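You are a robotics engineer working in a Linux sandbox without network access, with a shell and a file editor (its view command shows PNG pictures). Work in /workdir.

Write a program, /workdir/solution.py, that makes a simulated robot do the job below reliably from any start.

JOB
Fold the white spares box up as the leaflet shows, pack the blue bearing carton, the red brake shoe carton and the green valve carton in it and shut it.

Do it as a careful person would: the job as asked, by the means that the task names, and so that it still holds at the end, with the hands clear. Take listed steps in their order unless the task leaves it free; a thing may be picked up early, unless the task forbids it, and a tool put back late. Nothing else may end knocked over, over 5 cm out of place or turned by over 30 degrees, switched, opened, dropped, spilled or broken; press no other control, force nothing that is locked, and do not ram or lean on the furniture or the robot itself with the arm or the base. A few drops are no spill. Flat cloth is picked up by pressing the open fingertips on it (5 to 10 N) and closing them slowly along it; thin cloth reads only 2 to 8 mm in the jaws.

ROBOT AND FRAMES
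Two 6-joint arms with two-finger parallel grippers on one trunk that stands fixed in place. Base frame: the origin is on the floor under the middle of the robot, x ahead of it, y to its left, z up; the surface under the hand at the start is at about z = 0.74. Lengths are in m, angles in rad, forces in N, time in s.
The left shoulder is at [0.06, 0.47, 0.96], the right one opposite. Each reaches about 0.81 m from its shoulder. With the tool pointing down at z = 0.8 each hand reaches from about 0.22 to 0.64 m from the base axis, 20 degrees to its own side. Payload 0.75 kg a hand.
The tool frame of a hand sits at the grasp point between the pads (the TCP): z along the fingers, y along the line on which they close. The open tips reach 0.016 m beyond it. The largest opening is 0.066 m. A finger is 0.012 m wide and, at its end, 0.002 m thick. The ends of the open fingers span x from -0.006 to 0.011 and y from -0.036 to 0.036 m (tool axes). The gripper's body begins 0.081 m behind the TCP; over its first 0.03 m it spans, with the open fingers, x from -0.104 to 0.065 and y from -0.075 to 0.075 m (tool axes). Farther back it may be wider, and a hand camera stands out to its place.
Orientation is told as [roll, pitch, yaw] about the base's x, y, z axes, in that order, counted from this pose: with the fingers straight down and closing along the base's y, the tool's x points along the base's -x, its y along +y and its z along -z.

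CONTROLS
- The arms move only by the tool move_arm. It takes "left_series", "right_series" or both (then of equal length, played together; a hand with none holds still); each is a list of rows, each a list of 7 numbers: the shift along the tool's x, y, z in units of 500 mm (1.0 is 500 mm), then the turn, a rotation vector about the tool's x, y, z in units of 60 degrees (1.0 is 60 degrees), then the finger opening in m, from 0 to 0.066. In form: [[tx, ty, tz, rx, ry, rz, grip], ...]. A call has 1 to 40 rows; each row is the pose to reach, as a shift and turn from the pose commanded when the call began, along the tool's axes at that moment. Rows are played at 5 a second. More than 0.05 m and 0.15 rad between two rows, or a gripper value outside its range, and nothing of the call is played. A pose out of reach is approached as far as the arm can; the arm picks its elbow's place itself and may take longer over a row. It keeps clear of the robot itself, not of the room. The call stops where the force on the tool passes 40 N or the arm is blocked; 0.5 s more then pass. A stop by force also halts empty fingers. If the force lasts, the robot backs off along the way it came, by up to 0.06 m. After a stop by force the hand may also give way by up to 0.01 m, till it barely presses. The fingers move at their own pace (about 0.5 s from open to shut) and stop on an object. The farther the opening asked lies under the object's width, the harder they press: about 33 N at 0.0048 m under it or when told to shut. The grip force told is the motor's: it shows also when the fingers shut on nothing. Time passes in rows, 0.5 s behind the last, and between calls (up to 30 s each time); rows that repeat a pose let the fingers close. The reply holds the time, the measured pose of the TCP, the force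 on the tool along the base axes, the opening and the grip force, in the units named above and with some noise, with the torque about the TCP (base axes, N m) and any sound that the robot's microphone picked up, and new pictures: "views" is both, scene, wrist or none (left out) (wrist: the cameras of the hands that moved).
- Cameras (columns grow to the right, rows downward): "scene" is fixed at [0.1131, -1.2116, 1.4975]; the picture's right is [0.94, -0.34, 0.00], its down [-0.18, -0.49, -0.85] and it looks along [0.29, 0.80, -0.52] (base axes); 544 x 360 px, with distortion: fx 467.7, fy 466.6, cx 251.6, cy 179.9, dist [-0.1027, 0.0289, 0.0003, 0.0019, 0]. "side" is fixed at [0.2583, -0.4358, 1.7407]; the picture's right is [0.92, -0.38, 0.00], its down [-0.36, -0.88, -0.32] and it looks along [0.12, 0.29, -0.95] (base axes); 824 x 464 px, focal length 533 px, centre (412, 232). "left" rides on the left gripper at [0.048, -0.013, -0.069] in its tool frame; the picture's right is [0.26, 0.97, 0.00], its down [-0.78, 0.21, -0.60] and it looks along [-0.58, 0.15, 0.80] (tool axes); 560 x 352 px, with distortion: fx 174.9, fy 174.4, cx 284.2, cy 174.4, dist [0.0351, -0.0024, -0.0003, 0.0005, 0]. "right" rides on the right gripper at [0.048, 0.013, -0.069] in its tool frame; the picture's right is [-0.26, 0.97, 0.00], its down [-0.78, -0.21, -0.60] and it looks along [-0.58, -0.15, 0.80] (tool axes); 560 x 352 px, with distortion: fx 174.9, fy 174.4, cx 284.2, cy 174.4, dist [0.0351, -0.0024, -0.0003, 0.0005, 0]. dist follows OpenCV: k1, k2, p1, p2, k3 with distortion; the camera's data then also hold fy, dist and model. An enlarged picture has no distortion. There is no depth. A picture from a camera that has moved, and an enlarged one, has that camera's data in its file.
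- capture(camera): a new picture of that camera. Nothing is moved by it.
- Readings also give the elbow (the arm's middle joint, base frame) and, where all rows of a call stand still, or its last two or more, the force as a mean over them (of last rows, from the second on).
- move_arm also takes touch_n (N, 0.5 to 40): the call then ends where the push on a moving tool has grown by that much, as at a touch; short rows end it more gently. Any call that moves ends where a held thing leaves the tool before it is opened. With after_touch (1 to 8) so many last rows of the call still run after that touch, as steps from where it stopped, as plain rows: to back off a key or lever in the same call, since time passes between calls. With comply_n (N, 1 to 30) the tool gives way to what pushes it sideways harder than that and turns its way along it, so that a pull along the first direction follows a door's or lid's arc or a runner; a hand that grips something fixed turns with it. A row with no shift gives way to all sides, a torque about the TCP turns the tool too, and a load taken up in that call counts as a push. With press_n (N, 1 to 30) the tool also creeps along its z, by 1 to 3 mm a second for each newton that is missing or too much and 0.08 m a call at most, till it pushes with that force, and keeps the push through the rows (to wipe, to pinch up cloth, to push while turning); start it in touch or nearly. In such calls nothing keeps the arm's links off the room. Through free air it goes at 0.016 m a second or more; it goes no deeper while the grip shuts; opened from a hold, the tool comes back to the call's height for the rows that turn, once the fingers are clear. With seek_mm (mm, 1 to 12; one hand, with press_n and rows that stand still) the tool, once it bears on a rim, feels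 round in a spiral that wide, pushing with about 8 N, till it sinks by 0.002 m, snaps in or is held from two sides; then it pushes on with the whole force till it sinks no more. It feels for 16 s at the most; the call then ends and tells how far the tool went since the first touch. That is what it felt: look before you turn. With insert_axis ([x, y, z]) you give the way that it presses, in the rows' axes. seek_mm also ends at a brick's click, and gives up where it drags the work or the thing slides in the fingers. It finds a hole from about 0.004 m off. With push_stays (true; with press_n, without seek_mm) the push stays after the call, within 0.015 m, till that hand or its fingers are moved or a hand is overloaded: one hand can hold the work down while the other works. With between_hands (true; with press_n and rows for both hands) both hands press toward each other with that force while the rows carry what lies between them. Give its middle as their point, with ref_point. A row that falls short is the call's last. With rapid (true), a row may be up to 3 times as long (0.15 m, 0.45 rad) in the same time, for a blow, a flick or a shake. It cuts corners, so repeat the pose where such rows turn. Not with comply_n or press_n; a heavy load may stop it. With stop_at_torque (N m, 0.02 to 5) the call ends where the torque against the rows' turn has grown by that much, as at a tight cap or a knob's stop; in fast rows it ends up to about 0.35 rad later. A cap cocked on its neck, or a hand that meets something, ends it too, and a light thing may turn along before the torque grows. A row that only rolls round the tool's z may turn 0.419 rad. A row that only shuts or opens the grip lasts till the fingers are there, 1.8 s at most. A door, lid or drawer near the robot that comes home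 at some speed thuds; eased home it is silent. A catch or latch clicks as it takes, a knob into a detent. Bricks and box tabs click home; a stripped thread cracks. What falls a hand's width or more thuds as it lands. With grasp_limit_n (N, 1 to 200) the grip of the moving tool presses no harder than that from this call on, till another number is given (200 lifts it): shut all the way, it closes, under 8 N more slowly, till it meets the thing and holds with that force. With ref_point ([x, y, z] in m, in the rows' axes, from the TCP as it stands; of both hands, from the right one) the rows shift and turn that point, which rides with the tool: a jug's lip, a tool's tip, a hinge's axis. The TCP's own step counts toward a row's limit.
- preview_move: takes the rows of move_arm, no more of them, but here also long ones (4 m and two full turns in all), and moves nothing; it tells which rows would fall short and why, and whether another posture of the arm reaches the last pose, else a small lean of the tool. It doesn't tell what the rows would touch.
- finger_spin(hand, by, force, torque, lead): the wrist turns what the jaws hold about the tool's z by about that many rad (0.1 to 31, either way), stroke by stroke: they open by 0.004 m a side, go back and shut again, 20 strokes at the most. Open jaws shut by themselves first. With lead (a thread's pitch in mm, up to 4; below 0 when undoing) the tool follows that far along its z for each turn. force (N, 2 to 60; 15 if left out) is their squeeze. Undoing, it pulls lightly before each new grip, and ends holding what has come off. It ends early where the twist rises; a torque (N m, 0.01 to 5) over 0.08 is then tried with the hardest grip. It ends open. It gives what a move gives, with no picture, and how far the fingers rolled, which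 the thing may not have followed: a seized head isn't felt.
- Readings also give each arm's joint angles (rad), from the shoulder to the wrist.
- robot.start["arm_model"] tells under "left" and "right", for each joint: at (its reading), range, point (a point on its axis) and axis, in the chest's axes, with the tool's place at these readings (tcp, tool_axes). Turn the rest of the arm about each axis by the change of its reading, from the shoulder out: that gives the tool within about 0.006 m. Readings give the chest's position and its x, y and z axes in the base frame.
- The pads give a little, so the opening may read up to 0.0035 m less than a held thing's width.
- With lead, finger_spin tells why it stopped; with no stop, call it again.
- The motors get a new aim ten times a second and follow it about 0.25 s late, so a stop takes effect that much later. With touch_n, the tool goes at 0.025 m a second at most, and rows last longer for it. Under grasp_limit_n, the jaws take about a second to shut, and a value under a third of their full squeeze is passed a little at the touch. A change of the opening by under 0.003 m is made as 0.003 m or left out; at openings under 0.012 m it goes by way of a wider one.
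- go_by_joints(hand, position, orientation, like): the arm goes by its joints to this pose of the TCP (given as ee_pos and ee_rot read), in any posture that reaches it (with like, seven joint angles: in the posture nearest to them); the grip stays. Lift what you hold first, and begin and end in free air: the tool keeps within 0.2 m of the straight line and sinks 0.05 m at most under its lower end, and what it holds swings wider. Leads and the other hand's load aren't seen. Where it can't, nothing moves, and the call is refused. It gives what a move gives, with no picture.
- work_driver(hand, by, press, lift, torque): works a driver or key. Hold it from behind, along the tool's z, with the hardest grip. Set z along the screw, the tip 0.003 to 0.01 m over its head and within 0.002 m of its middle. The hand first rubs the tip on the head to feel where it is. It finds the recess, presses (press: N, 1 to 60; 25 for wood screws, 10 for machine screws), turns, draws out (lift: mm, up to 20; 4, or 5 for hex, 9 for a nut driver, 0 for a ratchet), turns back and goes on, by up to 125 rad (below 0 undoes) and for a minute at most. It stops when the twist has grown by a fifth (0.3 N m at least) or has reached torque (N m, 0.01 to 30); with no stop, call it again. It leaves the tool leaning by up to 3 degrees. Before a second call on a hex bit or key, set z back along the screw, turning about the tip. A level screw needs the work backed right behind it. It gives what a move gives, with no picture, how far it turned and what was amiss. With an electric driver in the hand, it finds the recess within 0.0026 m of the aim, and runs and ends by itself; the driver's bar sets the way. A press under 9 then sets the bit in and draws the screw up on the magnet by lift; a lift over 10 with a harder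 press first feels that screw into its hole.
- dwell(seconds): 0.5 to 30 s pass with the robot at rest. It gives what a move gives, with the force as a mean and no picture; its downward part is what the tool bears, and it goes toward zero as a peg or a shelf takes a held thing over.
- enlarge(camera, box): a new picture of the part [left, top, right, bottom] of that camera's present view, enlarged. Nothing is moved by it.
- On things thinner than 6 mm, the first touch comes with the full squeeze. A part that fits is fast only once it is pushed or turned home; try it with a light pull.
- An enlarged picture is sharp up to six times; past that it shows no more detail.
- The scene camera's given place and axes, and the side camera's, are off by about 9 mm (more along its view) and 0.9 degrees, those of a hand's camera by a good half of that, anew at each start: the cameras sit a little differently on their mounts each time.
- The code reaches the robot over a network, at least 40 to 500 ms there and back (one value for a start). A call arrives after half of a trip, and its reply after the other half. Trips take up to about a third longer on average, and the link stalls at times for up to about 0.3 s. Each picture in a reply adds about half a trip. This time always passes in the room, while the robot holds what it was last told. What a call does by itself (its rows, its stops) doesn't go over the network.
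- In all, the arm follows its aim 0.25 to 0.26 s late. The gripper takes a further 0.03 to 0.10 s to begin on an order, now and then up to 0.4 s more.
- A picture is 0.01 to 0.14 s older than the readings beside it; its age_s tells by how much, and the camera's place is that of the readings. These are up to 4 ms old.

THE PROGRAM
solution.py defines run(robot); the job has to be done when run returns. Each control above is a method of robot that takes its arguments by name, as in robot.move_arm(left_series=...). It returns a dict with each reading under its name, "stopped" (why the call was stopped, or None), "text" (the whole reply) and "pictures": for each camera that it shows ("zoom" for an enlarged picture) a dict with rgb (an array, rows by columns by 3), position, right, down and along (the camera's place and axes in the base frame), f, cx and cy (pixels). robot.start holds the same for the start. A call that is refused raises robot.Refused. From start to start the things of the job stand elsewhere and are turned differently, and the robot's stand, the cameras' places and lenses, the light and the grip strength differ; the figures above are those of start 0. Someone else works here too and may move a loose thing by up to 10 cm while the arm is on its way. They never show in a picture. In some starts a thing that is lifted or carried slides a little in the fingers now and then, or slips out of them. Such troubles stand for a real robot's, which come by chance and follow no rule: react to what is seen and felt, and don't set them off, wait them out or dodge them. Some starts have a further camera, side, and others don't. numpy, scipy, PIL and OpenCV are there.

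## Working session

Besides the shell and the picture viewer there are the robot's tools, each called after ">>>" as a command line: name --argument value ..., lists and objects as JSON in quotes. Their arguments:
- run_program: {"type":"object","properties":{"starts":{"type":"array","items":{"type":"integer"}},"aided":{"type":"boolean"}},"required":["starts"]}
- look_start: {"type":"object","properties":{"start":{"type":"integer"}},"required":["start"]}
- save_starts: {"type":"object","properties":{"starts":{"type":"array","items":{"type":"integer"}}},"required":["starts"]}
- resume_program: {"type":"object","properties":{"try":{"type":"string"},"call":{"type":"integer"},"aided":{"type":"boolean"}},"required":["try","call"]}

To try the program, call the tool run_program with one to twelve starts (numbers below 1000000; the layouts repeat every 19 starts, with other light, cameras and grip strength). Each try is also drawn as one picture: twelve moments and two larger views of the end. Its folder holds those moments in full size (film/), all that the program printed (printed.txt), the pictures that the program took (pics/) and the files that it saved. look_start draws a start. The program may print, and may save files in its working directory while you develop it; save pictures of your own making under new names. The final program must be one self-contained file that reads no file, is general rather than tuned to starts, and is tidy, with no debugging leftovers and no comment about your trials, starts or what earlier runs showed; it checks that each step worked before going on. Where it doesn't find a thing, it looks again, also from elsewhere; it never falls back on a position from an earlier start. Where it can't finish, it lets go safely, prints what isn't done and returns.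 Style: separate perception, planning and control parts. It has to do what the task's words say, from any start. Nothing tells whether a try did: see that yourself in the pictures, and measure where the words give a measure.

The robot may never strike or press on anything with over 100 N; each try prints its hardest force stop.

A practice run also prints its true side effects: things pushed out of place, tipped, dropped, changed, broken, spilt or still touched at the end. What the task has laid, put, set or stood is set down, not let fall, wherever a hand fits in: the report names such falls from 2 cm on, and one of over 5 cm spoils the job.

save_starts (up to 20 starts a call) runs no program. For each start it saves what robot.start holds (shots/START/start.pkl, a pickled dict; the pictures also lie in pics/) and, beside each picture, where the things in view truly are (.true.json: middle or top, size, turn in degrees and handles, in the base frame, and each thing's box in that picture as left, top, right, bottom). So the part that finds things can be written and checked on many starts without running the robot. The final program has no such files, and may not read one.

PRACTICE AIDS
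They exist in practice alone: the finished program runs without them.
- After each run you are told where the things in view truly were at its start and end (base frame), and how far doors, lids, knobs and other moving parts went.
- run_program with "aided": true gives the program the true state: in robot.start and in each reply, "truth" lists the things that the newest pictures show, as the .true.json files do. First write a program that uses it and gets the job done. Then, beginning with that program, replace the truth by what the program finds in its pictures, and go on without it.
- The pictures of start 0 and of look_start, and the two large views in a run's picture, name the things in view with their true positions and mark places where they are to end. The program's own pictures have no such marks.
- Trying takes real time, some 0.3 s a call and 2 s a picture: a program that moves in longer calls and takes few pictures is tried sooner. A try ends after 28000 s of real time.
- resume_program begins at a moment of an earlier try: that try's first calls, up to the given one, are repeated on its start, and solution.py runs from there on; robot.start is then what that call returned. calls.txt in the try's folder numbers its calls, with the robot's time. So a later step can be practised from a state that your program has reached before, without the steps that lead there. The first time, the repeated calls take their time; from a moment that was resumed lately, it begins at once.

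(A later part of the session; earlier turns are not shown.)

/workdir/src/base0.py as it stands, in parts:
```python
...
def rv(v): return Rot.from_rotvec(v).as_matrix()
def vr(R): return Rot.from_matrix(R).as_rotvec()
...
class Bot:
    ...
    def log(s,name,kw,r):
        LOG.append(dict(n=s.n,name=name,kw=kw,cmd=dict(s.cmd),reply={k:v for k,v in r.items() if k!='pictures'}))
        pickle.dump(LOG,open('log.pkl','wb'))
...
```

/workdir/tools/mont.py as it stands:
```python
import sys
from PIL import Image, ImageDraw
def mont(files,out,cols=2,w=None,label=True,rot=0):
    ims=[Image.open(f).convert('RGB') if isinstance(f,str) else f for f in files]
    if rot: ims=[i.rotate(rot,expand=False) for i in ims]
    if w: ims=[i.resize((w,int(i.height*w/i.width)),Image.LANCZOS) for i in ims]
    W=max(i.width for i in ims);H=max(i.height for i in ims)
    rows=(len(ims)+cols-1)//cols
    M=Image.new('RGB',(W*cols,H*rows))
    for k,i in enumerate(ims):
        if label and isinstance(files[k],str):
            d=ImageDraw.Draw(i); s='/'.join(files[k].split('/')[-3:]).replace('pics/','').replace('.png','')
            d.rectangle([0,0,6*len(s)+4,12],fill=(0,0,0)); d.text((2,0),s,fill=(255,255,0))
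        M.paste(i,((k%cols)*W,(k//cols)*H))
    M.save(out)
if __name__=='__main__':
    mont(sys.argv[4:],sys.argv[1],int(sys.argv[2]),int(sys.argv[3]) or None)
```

>>> run_program --starts '[0]' --aided true

```text
start 0: the program ran to its end; ended at 130 s after 42 calls; force stops 0; side effects: none; picture: runs/005_start0/film.png
truly, at the start (base frame, m): white spares box middle [0.474, -0.168, 0.741], turned 163.0 degrees; blue bearing carton middle [0.361, 0.139, 0.749], turned 21.0 degrees; white spares box inside top [0.473, -0.17, 0.743], turned 163.0 degrees; red brake shoe carton middle [0.565, 0.133, 0.749], turned 143.0 degrees; green valve carton middle [0.342, 0.055, 0.749], turned 156.0 degrees; grey hip guide middle [0.385, 0.272, 0.781], turned -90.0 degrees; white spares box right back ear middle [0.32, -0.233, 0.741], turned to 0.0 degrees (shut 90.0, open 0.0); white spares box right side middle [0.352, -0.13, 0.741], turned to 0.0 degrees (shut 90.0, open 0.0); white spares box back wall middle [0.442, -0.272, 0.741], turned to -0.0 degrees (shut 90.0, open 0.0); white spares box right lid wing middle [0.298, -0.338, 0.741], turned to 0.0 degrees (shut 90.0, open 0.0); white spares box right front ear middle [0.383, -0.028, 0.741], turned to -0.0 degrees (shut 90.0, open 0.0); white spares box lid middle [0.412, -0.37, 0.741], turned to 0.0 degrees (shut 90.0, open 0.0); green foam cell middle [0.36, 0.345, 0.768], turned -88.0 degrees; white spares box front wall middle [0.506, -0.065, 0.741], turned to -0.0 degrees (shut 90.0, open 0.0); grey hip guide middle [0.53, 0.272, 0.781], turned -90.0 degrees; yellow foam cell middle [0.443, 0.345, 0.762], turned -88.0 degrees
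truly, at the end (base frame, m): white spares box middle [0.474, -0.168, 0.741], turned 163.0 degrees; blue bearing carton middle [0.361, 0.139, 0.749], turned 21.0 degrees; white spares box inside top [0.473, -0.17, 0.743], turned 163.0 degrees; red brake shoe carton middle [0.565, 0.133, 0.749], turned 143.0 degrees; green valve carton middle [0.342, 0.055, 0.749], turned 156.0 degrees; white spares box lid flap middle [0.382, -0.464, 0.741], turned to 0.0 degrees (shut 90.0, open 0.0); green foam cell middle [0.36, 0.345, 0.768], turned -88.0 degrees; black seat shell middle [0.479, 0.56, 0.748], turned -90.0 degrees; white spares box right lid wing middle [0.298, -0.338, 0.741], turned to 0.0 degrees (shut 90.0, open 0.0); white spares box lid middle [0.412, -0.37, 0.741], turned to 0.0 degrees (shut 90.0, open 0.0); yellow foam cell middle [0.443, 0.345, 0.762], turned -88.0 degrees; grey hip guide middle [0.385, 0.272, 0.781], turned -90.0 degrees; white spares box left lid wing middle [0.523, -0.408, 0.741], turned to 0.0 degrees (shut 90.0, open 0.0)
truly, parts that move: white spares box right back ear turns from 90 (shut) to 0 (open) degrees: 0 at the start, 0 to 0 on the way, 0 at the end; white spares box right side turns from 90 (shut) to 0 (open) degrees: 0 at the start, 0 to 0 on the way, 0 at the end; white spares box back wall turns from 90 (shut) to 0 (open) degrees: -0 at the start, -0 to -0 on the way, -0 at the end; white spares box right lid wing turns from 90 (shut) to 0 (open) degrees: 0 at the start, 0 to 0 on the way, 0 at the end; white spares box right front ear turns from 90 (shut) to 0 (open) degrees: -0 at the start, -0 to -0 on the way, -0 at the end; white spares box lid turns from 90 (shut) to 0 (open) degrees: 0 at the start, 0 to 0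 on the way, 0 at the end; white spares box front wall turns from 90 (shut) to 0 (open) degrees: -0 at the start, -0 to -0 on the way, -0 at the end; white spares box left back ear turns from 90 (shut) to 0 (open) degrees: 0 at the start, 0 to 0 on the way, 0 at the end
 p [ 0.4484 -0.2319  0.8537] err [-0.2 -0.2 -5.5] [-0.5  0.8 -0.2] F [8.1, 6.8, -4.0] g 0.0658
21 right t 45.4 p [ 0.3226 -0.0607  0.9017] err [ 1.6 -2.1  3. ] [-0.1 -0.5  0.3] F [-7.0, -9.8, -1.5] g 0.0658
22 right t 48.9 p [ 0.384  -0.2981  0.8639] err [-0.  -0.7 -1.1] [ 0.1  0.4 -0.5] F [8.0, 3.3, -3.0] g 0.0
23 right t 54.1 p [ 0.399  -0.2807  0.8316] err [-2.1 -0.2  2.5] [0.4 0.  0.3] F [-5.5, -2.9, 2.1] g 0.0661
24 right t 58.4 p [ 0.3486 -0.0215  0.858 ] err [-1.3 -1.2  1.5] [-0.1 -0.2 -0.2] F [-7.6, -11.5, -0.3] g 0.0661
25 right t 60.5 p [ 0.4099 -0.0179  0.8612] err [-0.2 -2.  -8.8] [-1.3  0.3 -0. ] F [8.4, 11.4, -0.4] g 0.0
26 right t 64.1 p [ 0.5345 -0.1918  0.8818] err [ -2.7  -2.8 -14. ] [-0.7  1.5 -0. ] F [3.0, 1.6, -5.5] g 0.0661
27 right t 68.4 p [ 0.3    -0.5501  1.0934] err [ 0.  -0.1 -6.6] [1.2 0.6 0.2] F [0.9, 0.0, -5.2] g 0.0661
28 left t 73.3 p [ 0.4678 -0.0376  0.8914] err [0.  2.2 0.3] [-0.   0.2 -0.2] F [-12.5, 16.3, -2.3] g 0.0
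29 left t 76.0 p [ 0.4765 -0.148   0.9062] err [-0.1 -0.2 -0.2] [0.5 0.3 0. ] F [-8.2, 9.1, 1.8] g 0.0661
30 left t 80.9 p [ 0.3425 -0.0271  0.859 ] err [ 0.7 -0.5 -9. ] [0.9 0.1 0. ] F [5.8, -12.1, -5.4] g 0.0661
31 left t 84.2 p [ 0.3075 -0.0793  0.9023] err [  0.2   4.3 -10.8] [1.  0.3 0.2] F [-1.4, 5.4, -4.5] g 0.0
32 left t 89.8 p [ 0.3904 -0.1472  0.8944] err [-1.9  0.4 -1.4] [ 0.7 -0.1 -0.4] F [-9.6, 14.1, 2.7] g 0.0658
33 left t 94.3 p [ 0.4731 -0.1002  0.8651] err [-0.8 -1.8  2.1] [-0.   0.1  0.1] F [5.1, -6.8, 1.7] g 0.0658
34 left t 99.0 p [ 0.3527 -0.1136  0.8167] err [  0.8   2.5 -15.8] [1.7 0.5 0. ] F [8.1, -17.9, -4.7] g 0.0
35 left t 102.5 p [ 0.4464 -0.1065  0.8603] err [-0.9  0.2 -1. ] [0.2 0.2 0.2] F [-9.7, 18.6, 1.2] g 0.0661
36 left t 106.0 p [ 0.3297 -0.0605  0.8934] err [  3.5   0.4 -11.4] [1.  0.1 0.1] F [5.7, -13.2, -3.9] g 0.0661
37 left t 110.0 p [ 0.3019 -0.0891  0.9084] err [ 0.1 -1.4  5.4] [-0.1 -0.5 -0.5] F [0.8, -3.3, 4.3] g 0.0
38 left t 113.1 p [ 0.3218 -0.0459  0.9042] err [ -1.   -1.3 -10.2] [ 0.8  0.4 -0.4] F [9.0, -12.0, -4.8] g 0.0661
39 left t 117.8 p [ 0.4398 -0.0758  0.9174] err [ 0.2  0.9 -0.2] [ 0.2  0.2 -0.1] F [-13.0, 17.4, -2.3] g 0.0661
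40 left t 120.0 p [ 0.4805 -0.0703  0.8534] err [ 1.4  3.1 -1. ] [0.8 0.4 0.1] F [-14.8, 16.5, 1.1] g 0.0
41 left t 124.2 p [ 0.4677 -0.0484  0.9005] err [  1.1   1.4 -15.3] [1.4 0.8 0.5] F [11.5, -16.3, -3.2] g 0.0661
42 left t 129.8 p [0.2957 0.5483 1.0945] err [-4.3 -1.7 -5.5] [-1.1  0.  -0.1] F [-6.9, -2.3, -6.5] g 0.0661
```

```bash
cd /workdir; cat runs/004_start0/printed.txt | cut -c1-300; ls runs/004_start0/pics | tr '\n' ' '
```

```text
cat: runs/004_start0/printed.txt: No such file or directory
ls: cannot access 'runs/004_start0/pics': No such file or directory
```

```bash
cd /workdir; head -16 runs/005_start0/printed.txt | cut -c1-500; ls runs/005_start0/pics | grep png| tr '\n' ' '; cd runs/005_start0/pics; python3 ../../../tools/mont.py /workdir/v/a.png 3 0 $(ls *right.png | sed -n 3,8p) $(ls *left.png | sed -n 3,5p)
```

```text
right hand would fall short: row 2 (row 2: the arm is stretched; short by 0.306 m and 0.0 rad; no clear posture reaches the last pose from here)
2 left t 4.9 p [0.3018 0.4204 1.0984] err [ 1.8  0.4 -1.6] [-0.3  0.3  0.2] F [5.4, -1.6, 0.7] g 0.0661
2 right t 4.9 p [ 0.1999 -0.6794  1.0928] err [-0.1  0.6 -7.2] [ 1.1 -0.1  0. ] F [-2.6, 5.9, -5.9] g 0.0661
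13 right t 16.9 p [ 0.458  -0.2555  0.8253] err [-1.2  0.1  1.2] [ 0.3  0.1 -0.2] F [-9.5, -5.4, 1.2] g 0.0
14 right t 23.0 p [ 0.4507 -0.0962  0.8649] err [-1.  -1.5 -9.5] [-0.7  1.   0.2] F [7.0, 4.8, -5.0] g 0.0661
15 right t 27.0 p [ 0.5127 -0.3388  0.8871] err [-1.7 -0.6 -5.9] [ 0.3  1.2 -0.2] F [-4.9, -0.7, -3.0] g 0.0661
16 right t 29.9 p [ 0.3768 -0.2012  0.8276] err [1.9 0.9 4.8] [0.3 0.  0. ] F [2.6, 1.3, 3.1] g 0.0
17 right t 32.6 p [ 0.4544 -0.2143  0.9144] err [ 0.6  1.4 -5.3] [-0.2  0.9  0.4] F [9.5, 6.0, -2.5] g 0.0655
18 right t 36.3 p [ 0.4701 -0.2146  0.8359] err [-2.  -0.7  2.4] [-0.   0.1  0.3] F [-6.6, -4.0, 2.6] g 0.0655
19 right t 39.2 p [ 0.4195 -0.0402  0.9152] err [-2.  -1.5  1.8] [-0.2  0.   0. ] F [-9.8, -10.9, -1.1] g 0.0
20 right t 42.1 p [ 0.4484 -0.2319  0.8537] err [-0.2 -0.2 -5.5] [-0.5  0.8 -0.2] F [8.1, 6.8, -4.0] g 0.0658
21 right t 45.4 p [ 0.3226 -0.0607  0.9017] err [ 1.6 -2.1  3. ] [-0.1 -0.5  0.3] F [-7.0, -9.8, -1.5] g 0.0658
22 right t 48.9 p [ 0.384  -0.2981  0.8639] err [-0.  -0.7 -1.1] [ 0.1  0.4 -0.5] F [8.0, 3.3, -3.0] g 0.0
23 right t 54.1 p [ 0.399  -0.2807  0.8316] err [-2.1 -0.2  2.5] [0.4 0.  0.3] F [-5.5, -2.9, 2.1] g 0.0661
24 right t 58.4 p [ 0.3486 -0.0215  0.858 ] err [-1.3 -1.2  1.5] [-0.1 -0.2 -0.2] F [-7.6, -11.5, -0.3] g 0.0661
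25 right t 60.5 p [ 0.4099 -0.0179  0.8612] err [-0.2 -2.  -8.8] [-1.3  0.3 -0. ] F [8.4, 11.4, -0.4] g 0.0
000_left.png 000_right.png 000_scene.png 000_side.png 002_left.png 002_right.png 002_scene.png 003_zoom.png 004_zoom.png 005_zoom.png 006_zoom.png 007_zoom.png 008_zoom.png 009_zoom.png 010_zoom.png 012_zoom.png 013_zoom.png 014_right.png 016_right.png 018_right.png 019_right.png 021_right.png 022_right.png 024_right.png 025_right.png 027_right.png 028_right.png 030_right.png 032_right.png 033_right.png 035_right.png 038_left.png 039_left.png 041_left.png 042_left.png 044_left.png 046_left.png 047_left.png 049_left.png 050_left.png 052_left.png 053_left.png 055_left.png 056_left.png 058_left.png 
```

View /workdir/v/a.png

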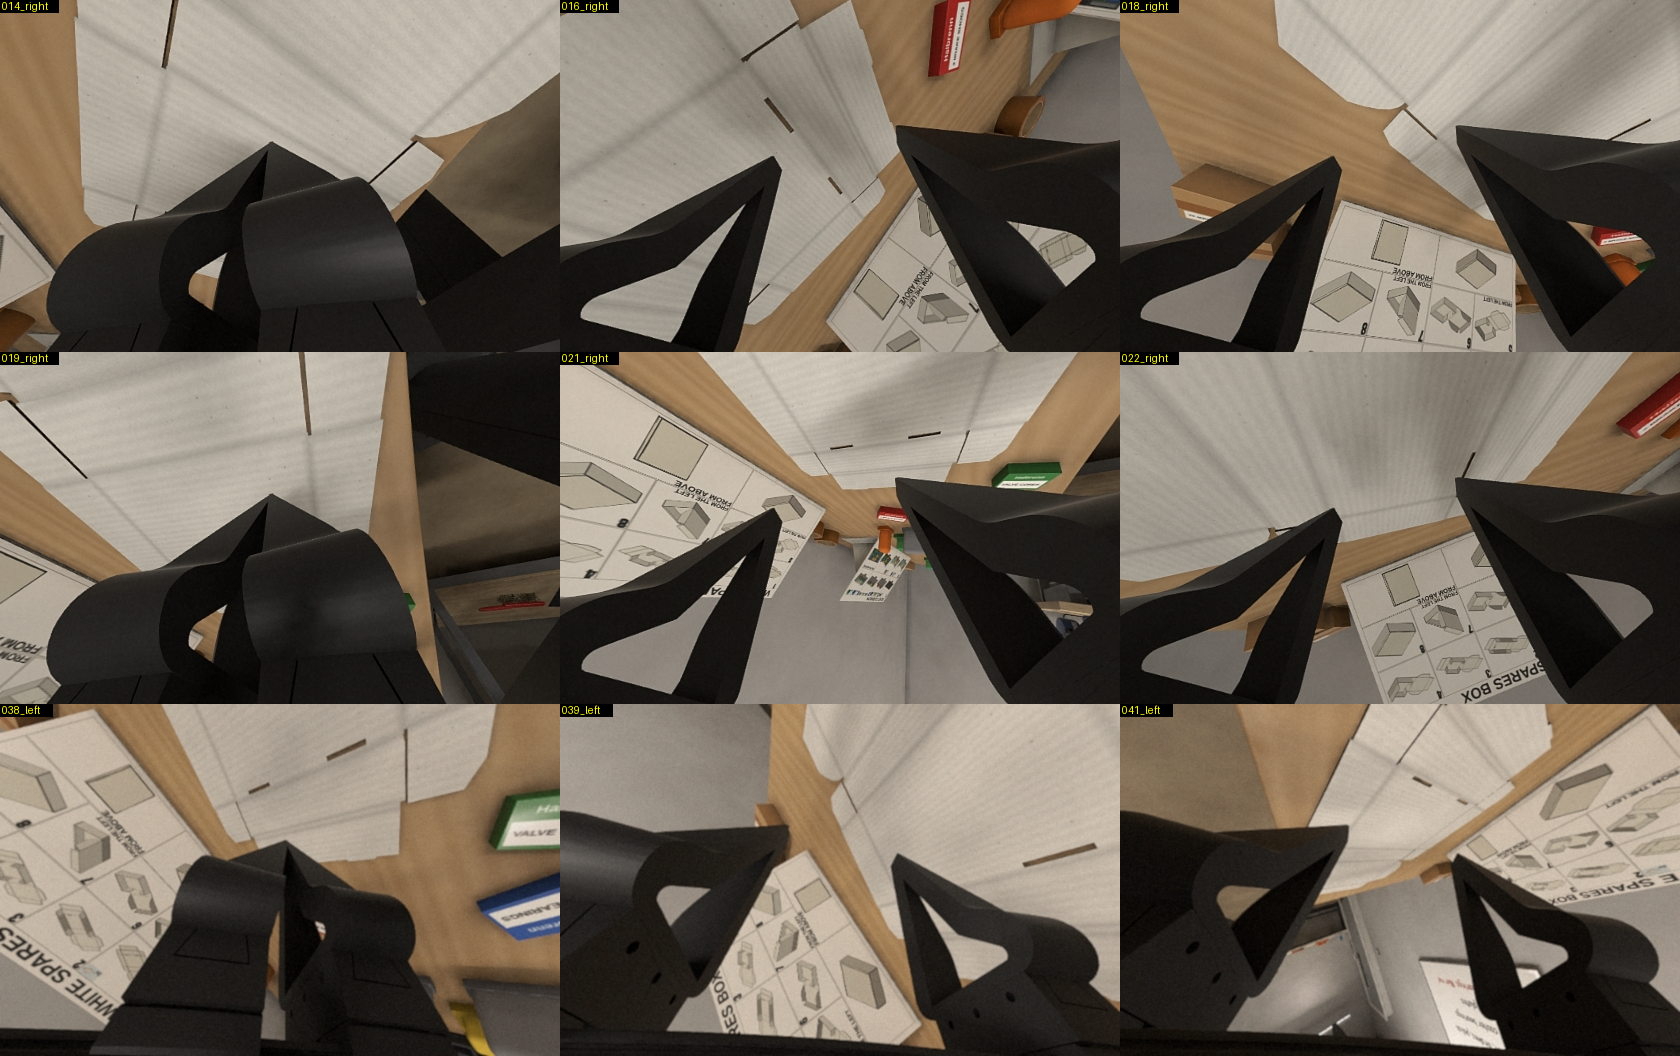

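```bash
cd /workdir; cat > tools/rect.py <<'E'
import numpy as np, json, cv2
from PIL import Image
def load(f):
    c=json.load(open(f.replace('.png','.json'))); c={k:(np.array(v) if isinstance(v,list) else v) for k,v in c.items()}
    c['rgb']=np.array(Image.open(f).convert('RGB')); return c
E
python3 - <<'E'
import sys; sys.path.insert(0,'tools')
from rect import *
a=np.radians(-17.2); R=np.array([[np.cos(a),-np.sin(a),0],[np.sin(a),np.cos(a),0],[0,0,1]])
s=3000
xs=np.arange(-0.2,0.2,1/s); ys=np.arange(-0.38,0.24,1/s)
Y,X=np.meshgrid(ys,xs)
P=np.stack([X,Y,0*X],-1)@R.T+[0.474,-0.168,0.7425]
out=np.zeros(X.shape+(3,),np.uint8)
for n in [3,4,5,6,7,8,9,10,12,13]:
    c=load('runs/005_start0/pics/%03d_zoom.png'%n)
    d=P-c['position']; z=d@c['along']; u=c['cx']+c['f']*(d@c['right'])/z-.5; v=c['cy']+c['f']*(d@c['down'])/z-.5
    im=cv2.remap(c['rgb'],u.astype('f4'),v.astype('f4'),cv2.INTER_CUBIC)
    m=(u>2)&(v>2)&(u<c['rgb'].shape[1]-3)&(v<c['rgb'].shape[0]-3); out[m]=im[m]
Image.fromarray(out).save('v/rect.png')
E
```

```text
(no output)
```

View /workdir/v/rect.png

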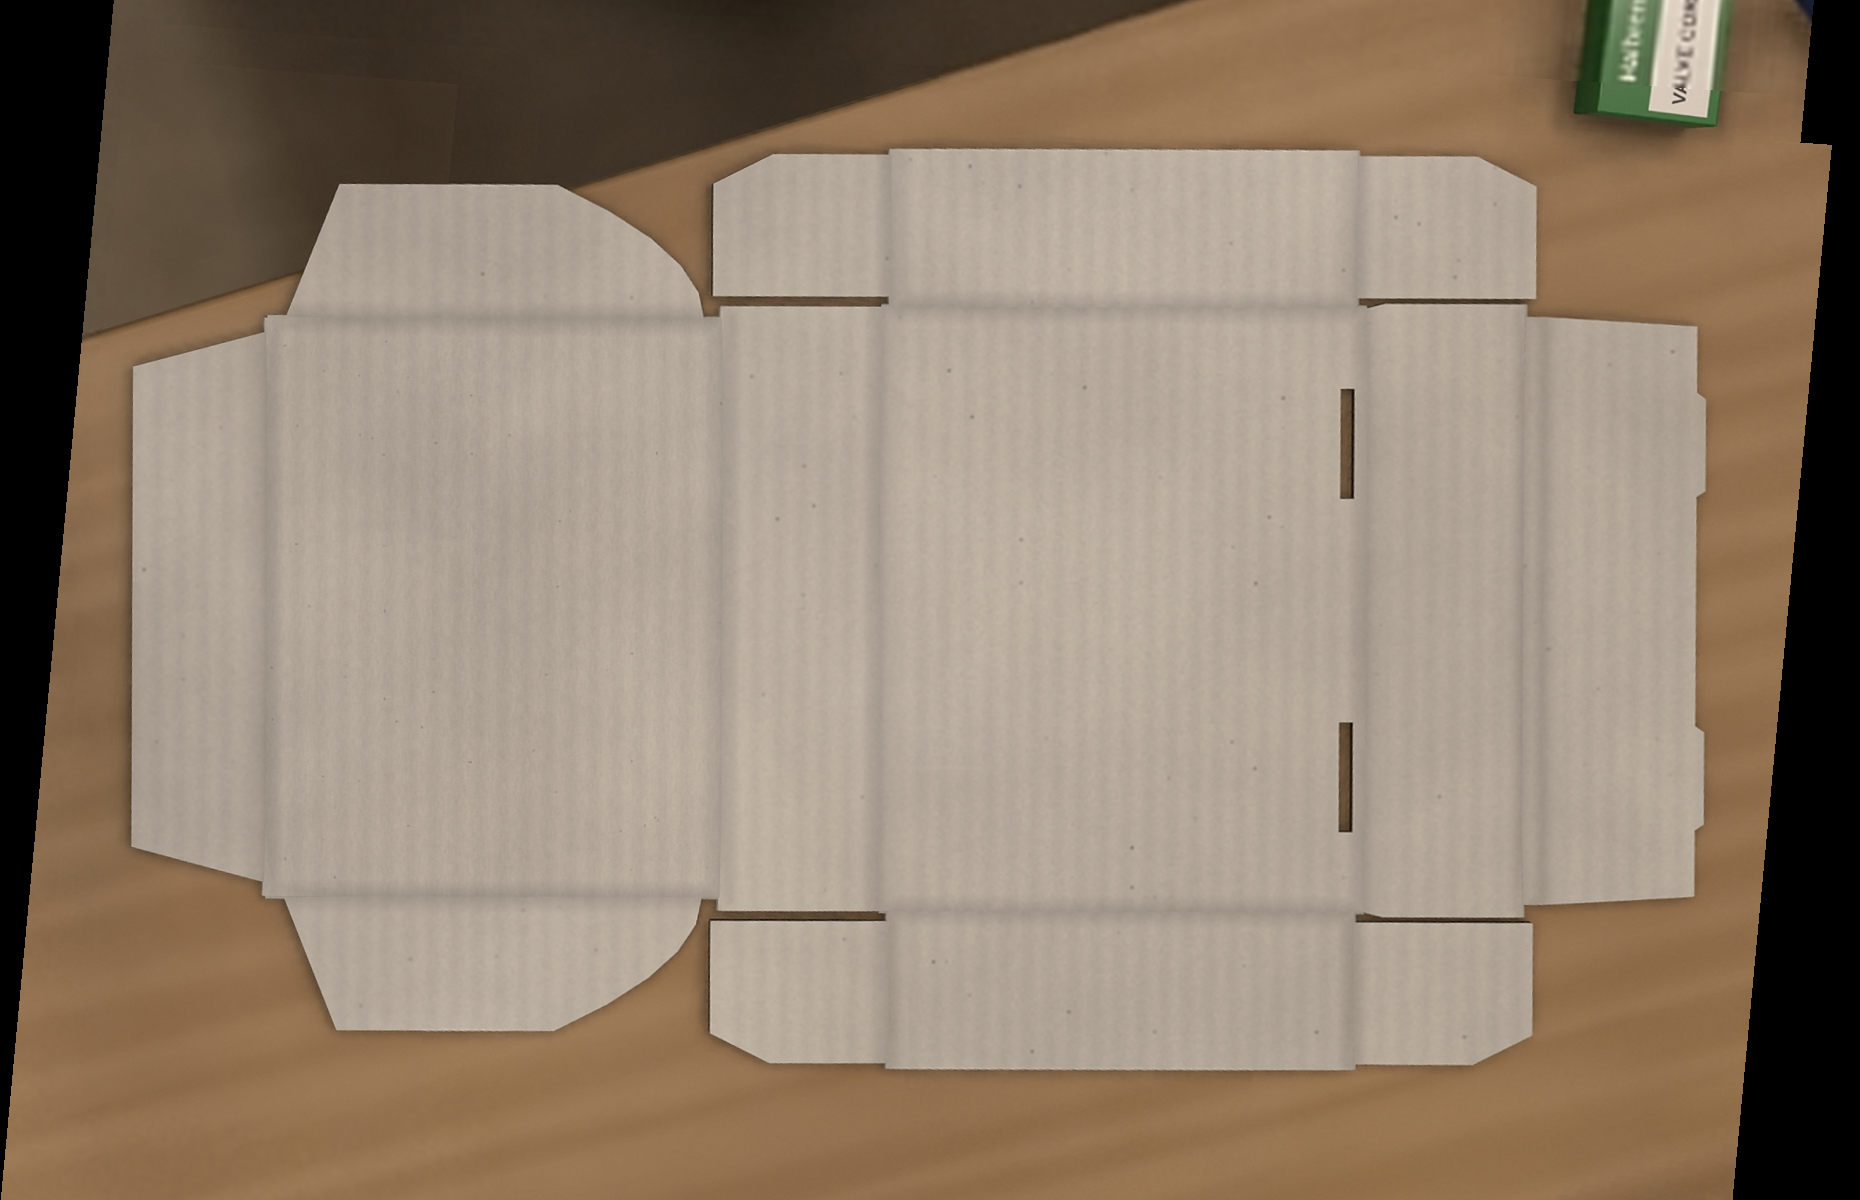

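```bash
cd /workdir; cat > tools/cal0.py <<'E'
import sys; sys.path.insert(0,'/workdir/tools'); sys.path.insert(0,'/workdir/src')
from rect import *
from base0 import rv,vr,rpy,unit,frame
from scipy.ndimage import map_coordinates, gaussian_filter
from scipy.optimize import least_squares
import pickle,glob
half=[(0,191.0),(38.3,191.0),(40,194.1),(71,194.1),(72.7,191.0),(95.2,191.0),(98,141.3),(98,134.5),(102.2,134.5),(104,137),(141.7,137),(151.5,117.5),(151.5,78.4),(153.5,78.4),(153.5,-78.4),(151.5,-78.4),(151.5,-117.5),(141.7,-137),(104,-137),(104,-78.4),(100.7,-81),(100.7,-134.9),(97.2,-134.9),(97.2,-140.5),(105.2,-141.8),(113.9,-147.2),(123,-157.7),(132.4,-171.8),(141.6,-189.6),(141.6,-262.7),(97.2,-280.3),(97.2,-287.7),(92,-287.7),(80.7,-332.3),(0,-332.3)]
OUT=np.array(half[1:-1]+[(-x,y) for x,y in half[-2:0:-1]])/1000
slot=np.array([(37.3,72.8),(73.8,72.8),(73.8,77.3),(37.3,77.3)])/1000
def samples(polys,step=0.004):
    P=[];T=[]
    for poly in polys:
        for a,b in zip(poly,np.roll(poly,-1,0)):
            L=np.linalg.norm(b-a)
            if L<0.008: continue
            for t in np.linspace(0.003/L,1-0.003/L,max(1,int(L/step))): P.append(a+(b-a)*t);T.append((b-a)/L)
    z=np.zeros((len(P),1)); return np.c_[np.array(P),z],np.c_[np.array(T),z]
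def proj(c,Rc,pc,P):
    d=(P-pc)@Rc; z=np.maximum(d[:,2],1e-3); x=d[:,0]/z;y=d[:,1]/z
    ok=(d[:,2]>0.01)&(x*x+y*y<4.5)
    if 'dist' in c:
        k1,k2,p1,p2,k3=c['dist']; r2=x*x+y*y; m=1+k1*r2+k2*r2*r2
        x,y=x*m+2*p1*x*y+p2*(r2+2*x*x),y*m+p1*(r2+2*y*y)+2*p2*x*y
    return np.c_[c['cx']+c['f']*x-.5,c['cy']+c.get('fy',c['f'])*y-.5],ok
def fit(c,B,yaw,init=None):
    Rb=rv([0,0,yaw]); rgb=c['rgb'].astype(float)
    sm=gaussian_filter(rgb,(1,1,0)); S=sm.sum(2); chroma=(sm[...,0]-sm[...,2])/(S+1)
    card=np.clip((0.19-chroma)/0.08,0,1); dark=S<170
    blue=gaussian_filter(rgb[...,2],0.7)
    Rc=np.c_[c['right'],c['down'],c['along']]; U,_,V=np.linalg.svd(Rc); Rc=U@V; pc=c['position'].copy()
    if init: Rc,pc=init
    H,W=S.shape; x=np.zeros(6)
    for w in [30,25,20,14,10,7,5,3,3,2]:
        P,T=samples([OUT]+([slot,(slot*[-1,1])[::-1]] if w<=5 else [])); P=P@Rb.T+B; T=T@Rb.T
        R1,p1=rv(x[:3])@Rc,pc+x[3:]
        uv,ok=proj(c,R1,p1,P); u2,_=proj(c,R1,p1,P+T*1e-4); t=u2-uv; t/=np.linalg.norm(t,axis=1)[:,None]+1e-12
        n=np.c_[t[:,1],-t[:,0]]
        ok&=(uv[:,0]>2)&(uv[:,1]>2)&(uv[:,0]<W-3)&(uv[:,1]<H-3)
        P,uv,n=P[ok],uv[ok],n[ok]
        s=np.arange(-w-2,w+2.01,0.25); q=uv[:,None]+n[:,None]*s[None,:,None]
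        g=lambda im: map_coordinates(im,[q[...,1],q[...,0]],order=1,mode='nearest')
        C=g(card);Dk=g(dark.astype(float));Bl=g(blue)
        e=(Bl[:,6:-10]-Bl[:,10:-6])*np.clip(C[:,:-16]-C[:,16:],0,0.3)/0.3*(Dk[:,:-16]<.1)*(Dk[:,16:]<.1)
        k=e.argmax(1); good=(e.max(1)>5)&(k>0)&(k<e.shape[1]-1); tgt=uv+n*s[8:-8][k][:,None]
        P,n,tgt=P[good],n[good],tgt[good]
        f=lambda x: np.r_[((proj(c,rv(x[:3])@Rc,pc+x[3:],P)[0]-tgt)*n).sum(1),x[:3]/0.06*w/5,x[3:]/0.01*w/5]
        r=least_squares(f,x,loss='cauchy',f_scale=max(0.4,w/5),x_scale=[1,1,1,.2,.2,.2]); x=r.x
    return rv(x[:3])@Rc,pc+x[3:],dict(P=P,n=n,tgt=tgt,res=np.median(abs(r.fun[:-6])))
def draw(c,Rc,pc,B,yaw):
    im=c['rgb'].copy(); P,T=samples([OUT,slot,slot*[-1,1]]); uv,ok=proj(c,Rc,pc,P@rv([0,0,yaw]).T+B)
    for u in uv[ok]: cv2.circle(im,tuple((u*16).astype(int)),12,(255,0,0),-1,cv2.LINE_AA,4)
    return Image.fromarray(im)
def truepose(T):
    b=[t for t in T if t['name']=='white spares box'][0]
    M={'back wall':((0,-108.3),(0,-81.5)),'front wall':((0,108.2),(0,81.5)),'right side':((-128.1,0),(-101.5,0)),'lid':((0,-211.3),(0,-134.9)),'right back ear':((-128.1,-107.6),(-128.8,-78.3)),'right front ear':((-128.1,107.6),(-128.8,78.3)),'inner wall':((0,167.3),(0,141.3)),'wall top':((0,138.1),(0,134.6))}
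    A=[(0,0)];Bp=[b['centre'][:2]]
    for t in T:
        if t['name'][17:] in M: A+=M[t['name'][17:]]; Bp+=[t['centre'][:2],t['pivot'][:2]]
    A=np.array(A)/1000@[1,1j];Bp=np.array(Bp)@[1,1j]
    yaw=np.angle(((Bp-Bp.mean())*np.conj(A-A.mean())).sum()); c=Bp.mean()-A.mean()*np.exp(1j*yaw)
    return np.array([c.real,c.imag,0.7427]),yaw
if __name__=='__main__':
    from mont import mont
    d=sys.argv[1]; L=pickle.load(open(d+'/log.pkl','rb')); B,yaw=truepose(L[0]['reply']['truth']); print(B,np.degrees(yaw))
    out=[];ims=[]
    for h in ('right','left'):
        fs=sorted(glob.glob(d+'/pics/*_%s.png'%h)); es=[L[0]]+[e for e in L if h+'_series' in e['kw'] and e['kw'].get('views')]
        for f,e in zip(fs,es):
            c=load(f)
            try: Rc,pc,i=fit(c,B,yaw)
            except Exception as ex: print(ex); continue
            R_=np.c_[c['right'],c['down'],c['along']]; tcp=np.array(e['reply'][h+'_ee_pos']); t2=pc+Rc@R_.T@(tcp-c['position'])
            print(f[-13:],len(i['P']),round(i['res'],2),np.degrees(vr(Rc@R_.T)).round(1),((t2-tcp)*1000).round(1),e['reply'][h+'_joint angles'])
            out.append((h,c,e,Rc,pc,i)); ims.append(draw(c,Rc,pc,B,yaw))
    pickle.dump((L[0]['reply']['arm_model'],out),open(d+'/cal.pkl','wb')); mont(ims,'v/a.png',5,380)
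E
python3 tools/cal0.py runs/005_start0
```

```text
[ 0.4740345  -0.16809385  0.7427    ] -17.143835143959492
000_right.png 317 0.24 [-4.7 -1.2 -1.2] [ 8.9  1.5 -6.1] [0.724, 0.183, 0.0, 1.489, 0.002, 1.485, 0.719]
002_right.png 95 0.23 [-1.1  3.9 -2.2] [-3.8  7.1 -7.8] [-0.991, -0.34, 0.0, 1.812, 0.012, 1.686, -0.991]
014_right.png 137 0.24 [-3.9 -0.4  0.6] [-2.6 -2.2 -4.8] [0.49, 0.517, 0.0, 1.642, 0.01, 0.97, -1.576]
016_right.png 176 0.03 [-2.8  0.6  1.7] [-1.1  7.3 -8.5] [0.689, 0.456, 0.0, 1.747, 0.56, 0.386, 0.798]
018_right.png 118 0.02 [-4.3  0.5  0.1] [-1.4  5.2 -5.1] [0.262, 0.424, 0.0, 1.569, 0.054, 1.049, -0.464]
019_right.png 101 0.2 [-3.5 -0.6  0.9] [-0.4  0.4 -5.3] [0.696, 0.377, 0.0, 1.88, 0.023, 0.796, -0.632]
021_right.png 144 0.01 [-2.6  0.8  1.7] [ -6.   10.7 -10.1] [0.517, 0.155, 0.0, 2.046, 0.468, 0.312, -1.093]
022_right.png 106 0.19 [-2.7  0.7  1.4] [ 1.3  9.  -5.6] [0.55, 0.384, 0.0, 1.937, 0.054, 0.318, 0.529]
024_right.png 150 0.23 [-3.8 -1.6 -0.7] [ 3.6  2.5 -8.5] [0.869, 0.6, 0.0, 1.189, 0.016, 1.105, 0.501]
025_right.png 134 0.24 [-2.4 -0.5  1.1] [ 2.4  8.9 -5.4] [0.625, 0.269, 0.0, 2.105, -0.75, 0.25, 0.585]
027_right.png 256 0.25 [-3.8 -1.7 -0.1] [ 7.7  0.6 -7.7] [0.983, 0.415, 0.0, 1.536, 0.052, 1.028, 1.059]
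028_right.png 129 0.21 [-2.2  0.1  1.2] [ 9.4  3.2 -2. ] [0.572, 0.023, 0.0, 2.393, -0.682, 0.248, 2.365]
030_right.png 195 0.04 [-2.6  0.2  1.4] [-0.1  6.7 -6.3] [0.546, 0.19, 0.0, 2.246, -0.236, 0.311, -0.145]
032_right.png 81 0.03 [-3.8 -2.2 -0.2] [ 1.2 -6.5 -6.1] [0.998, 0.681, 0.0, 1.225, 0.002, 1.162, -1.468]
033_right.png 102 0.25 [-3.7 -1.1  0.1] [ 0.  -4.  -9.1] [0.904, 0.681, 0.0, 1.237, 0.026, 0.948, -1.703]
035_right.png 111 0.24 [-3.8 -0.2 -0.1] [-3.2  4.2 -7.7] [0.527, 0.557, 0.0, 1.396, 0.014, 0.869, -0.951]
/000_left.png 72 0.23 [ 1.9 -1.2 -0. ] [ 0.9 -8.   9. ] [0.897, 0.243, 0.0, 1.421, 0.002, 1.496, 0.894]
/002_left.png 64 0.03 [ 1.9 -0.3  0.2] [ 0.3 -6.8  9.7] [0.197, -0.361, 0.0, 1.81, 0.007, 1.696, 0.201]
/038_left.png 148 0.24 [ 0.8 -1.6 -0.3] [-6.3 -1.4  6. ] [0.92, 0.867, 0.0, 0.827, -0.103, 1.002, 1.609]
/039_left.png 144 0.24 [ 1.3 -0.1  0.1] [-2.3  3.2  4. ] [0.908, 1.203, 0.0, 0.293, 0.361, 0.843, 1.035]
/041_left.png 256 0.23 [ 0.6 -0.8 -1.5] [-7.   1.9  4.5] [1.162, 0.543, 0.0, 1.698, -1.105, 0.358, 0.648]
/042_left.png 166 0.23 [ 0.4 -1.1 -0.9] [-2.4  4.   3.9] [1.176, 0.527, 0.0, 1.531, -0.25, 0.351, -1.19]
/044_left.png 210 0.19 [ 1.  -0.9 -0.5] [-3.2  6.3  1. ] [0.988, 0.892, 0.0, 0.935, 0.609, 0.6, 0.265]
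/046_left.png 199 0.23 [ 1.1 -1.  -0.3] [-1.6  4.2  4.8] [0.902, 1.007, 0.0, 0.73, 0.215, 0.749, -1.164]
/047_left.png 169 0.21 [ 0.7 -1.  -0.9] [-6.3  2.6  5.1] [1.117, 0.848, 0.0, 1.206, -0.086, 0.428, 1.105]
/049_left.png 152 0.2 [ 0.7 -1.1 -0.8] [-5.7  1.8  5.7] [1.063, 0.979, 0.0, 0.812, -0.436, 0.744, 0.265]
/050_left.png 281 0.24 [ 0.6 -1.3 -0.7] [-2.4  1.6  6.4] [1.176, 0.586, 0.0, 1.386, -0.377, 0.654, -0.826]
/052_left.png 250 0.24 [ 0.9 -1.3 -0.5] [-0.7  5.1  2.6] [1.091, 0.616, 0.0, 1.279, 0.332, 0.73, -0.122]
/053_left.png 269 0.23 [ 1.1 -1.  -0.7] [-1.   6.8  1.2] [0.984, 0.476, 0.0, 1.651, 0.951, 0.424, -1.621]
/055_left.png 205 0.23 [ 0.9 -1.2 -0.2] [-4.5  2.2  4.1] [0.929, 0.845, 0.0, 0.815, 0.145, 0.948, 0.888]
/056_left.png 149 0.04 [ 1.  -1.2 -0.2] [-4.8  2.2  4.7] [0.864, 1.03, 0.0, 0.67, 0.195, 0.927, 0.838]
/058_left.png 171 0.02 [ 0.8 -1.  -0.9] [-5.8  0.9  5.1] [0.981, 0.74, 0.0, 1.15, -0.471, 0.593, -0.138]
```

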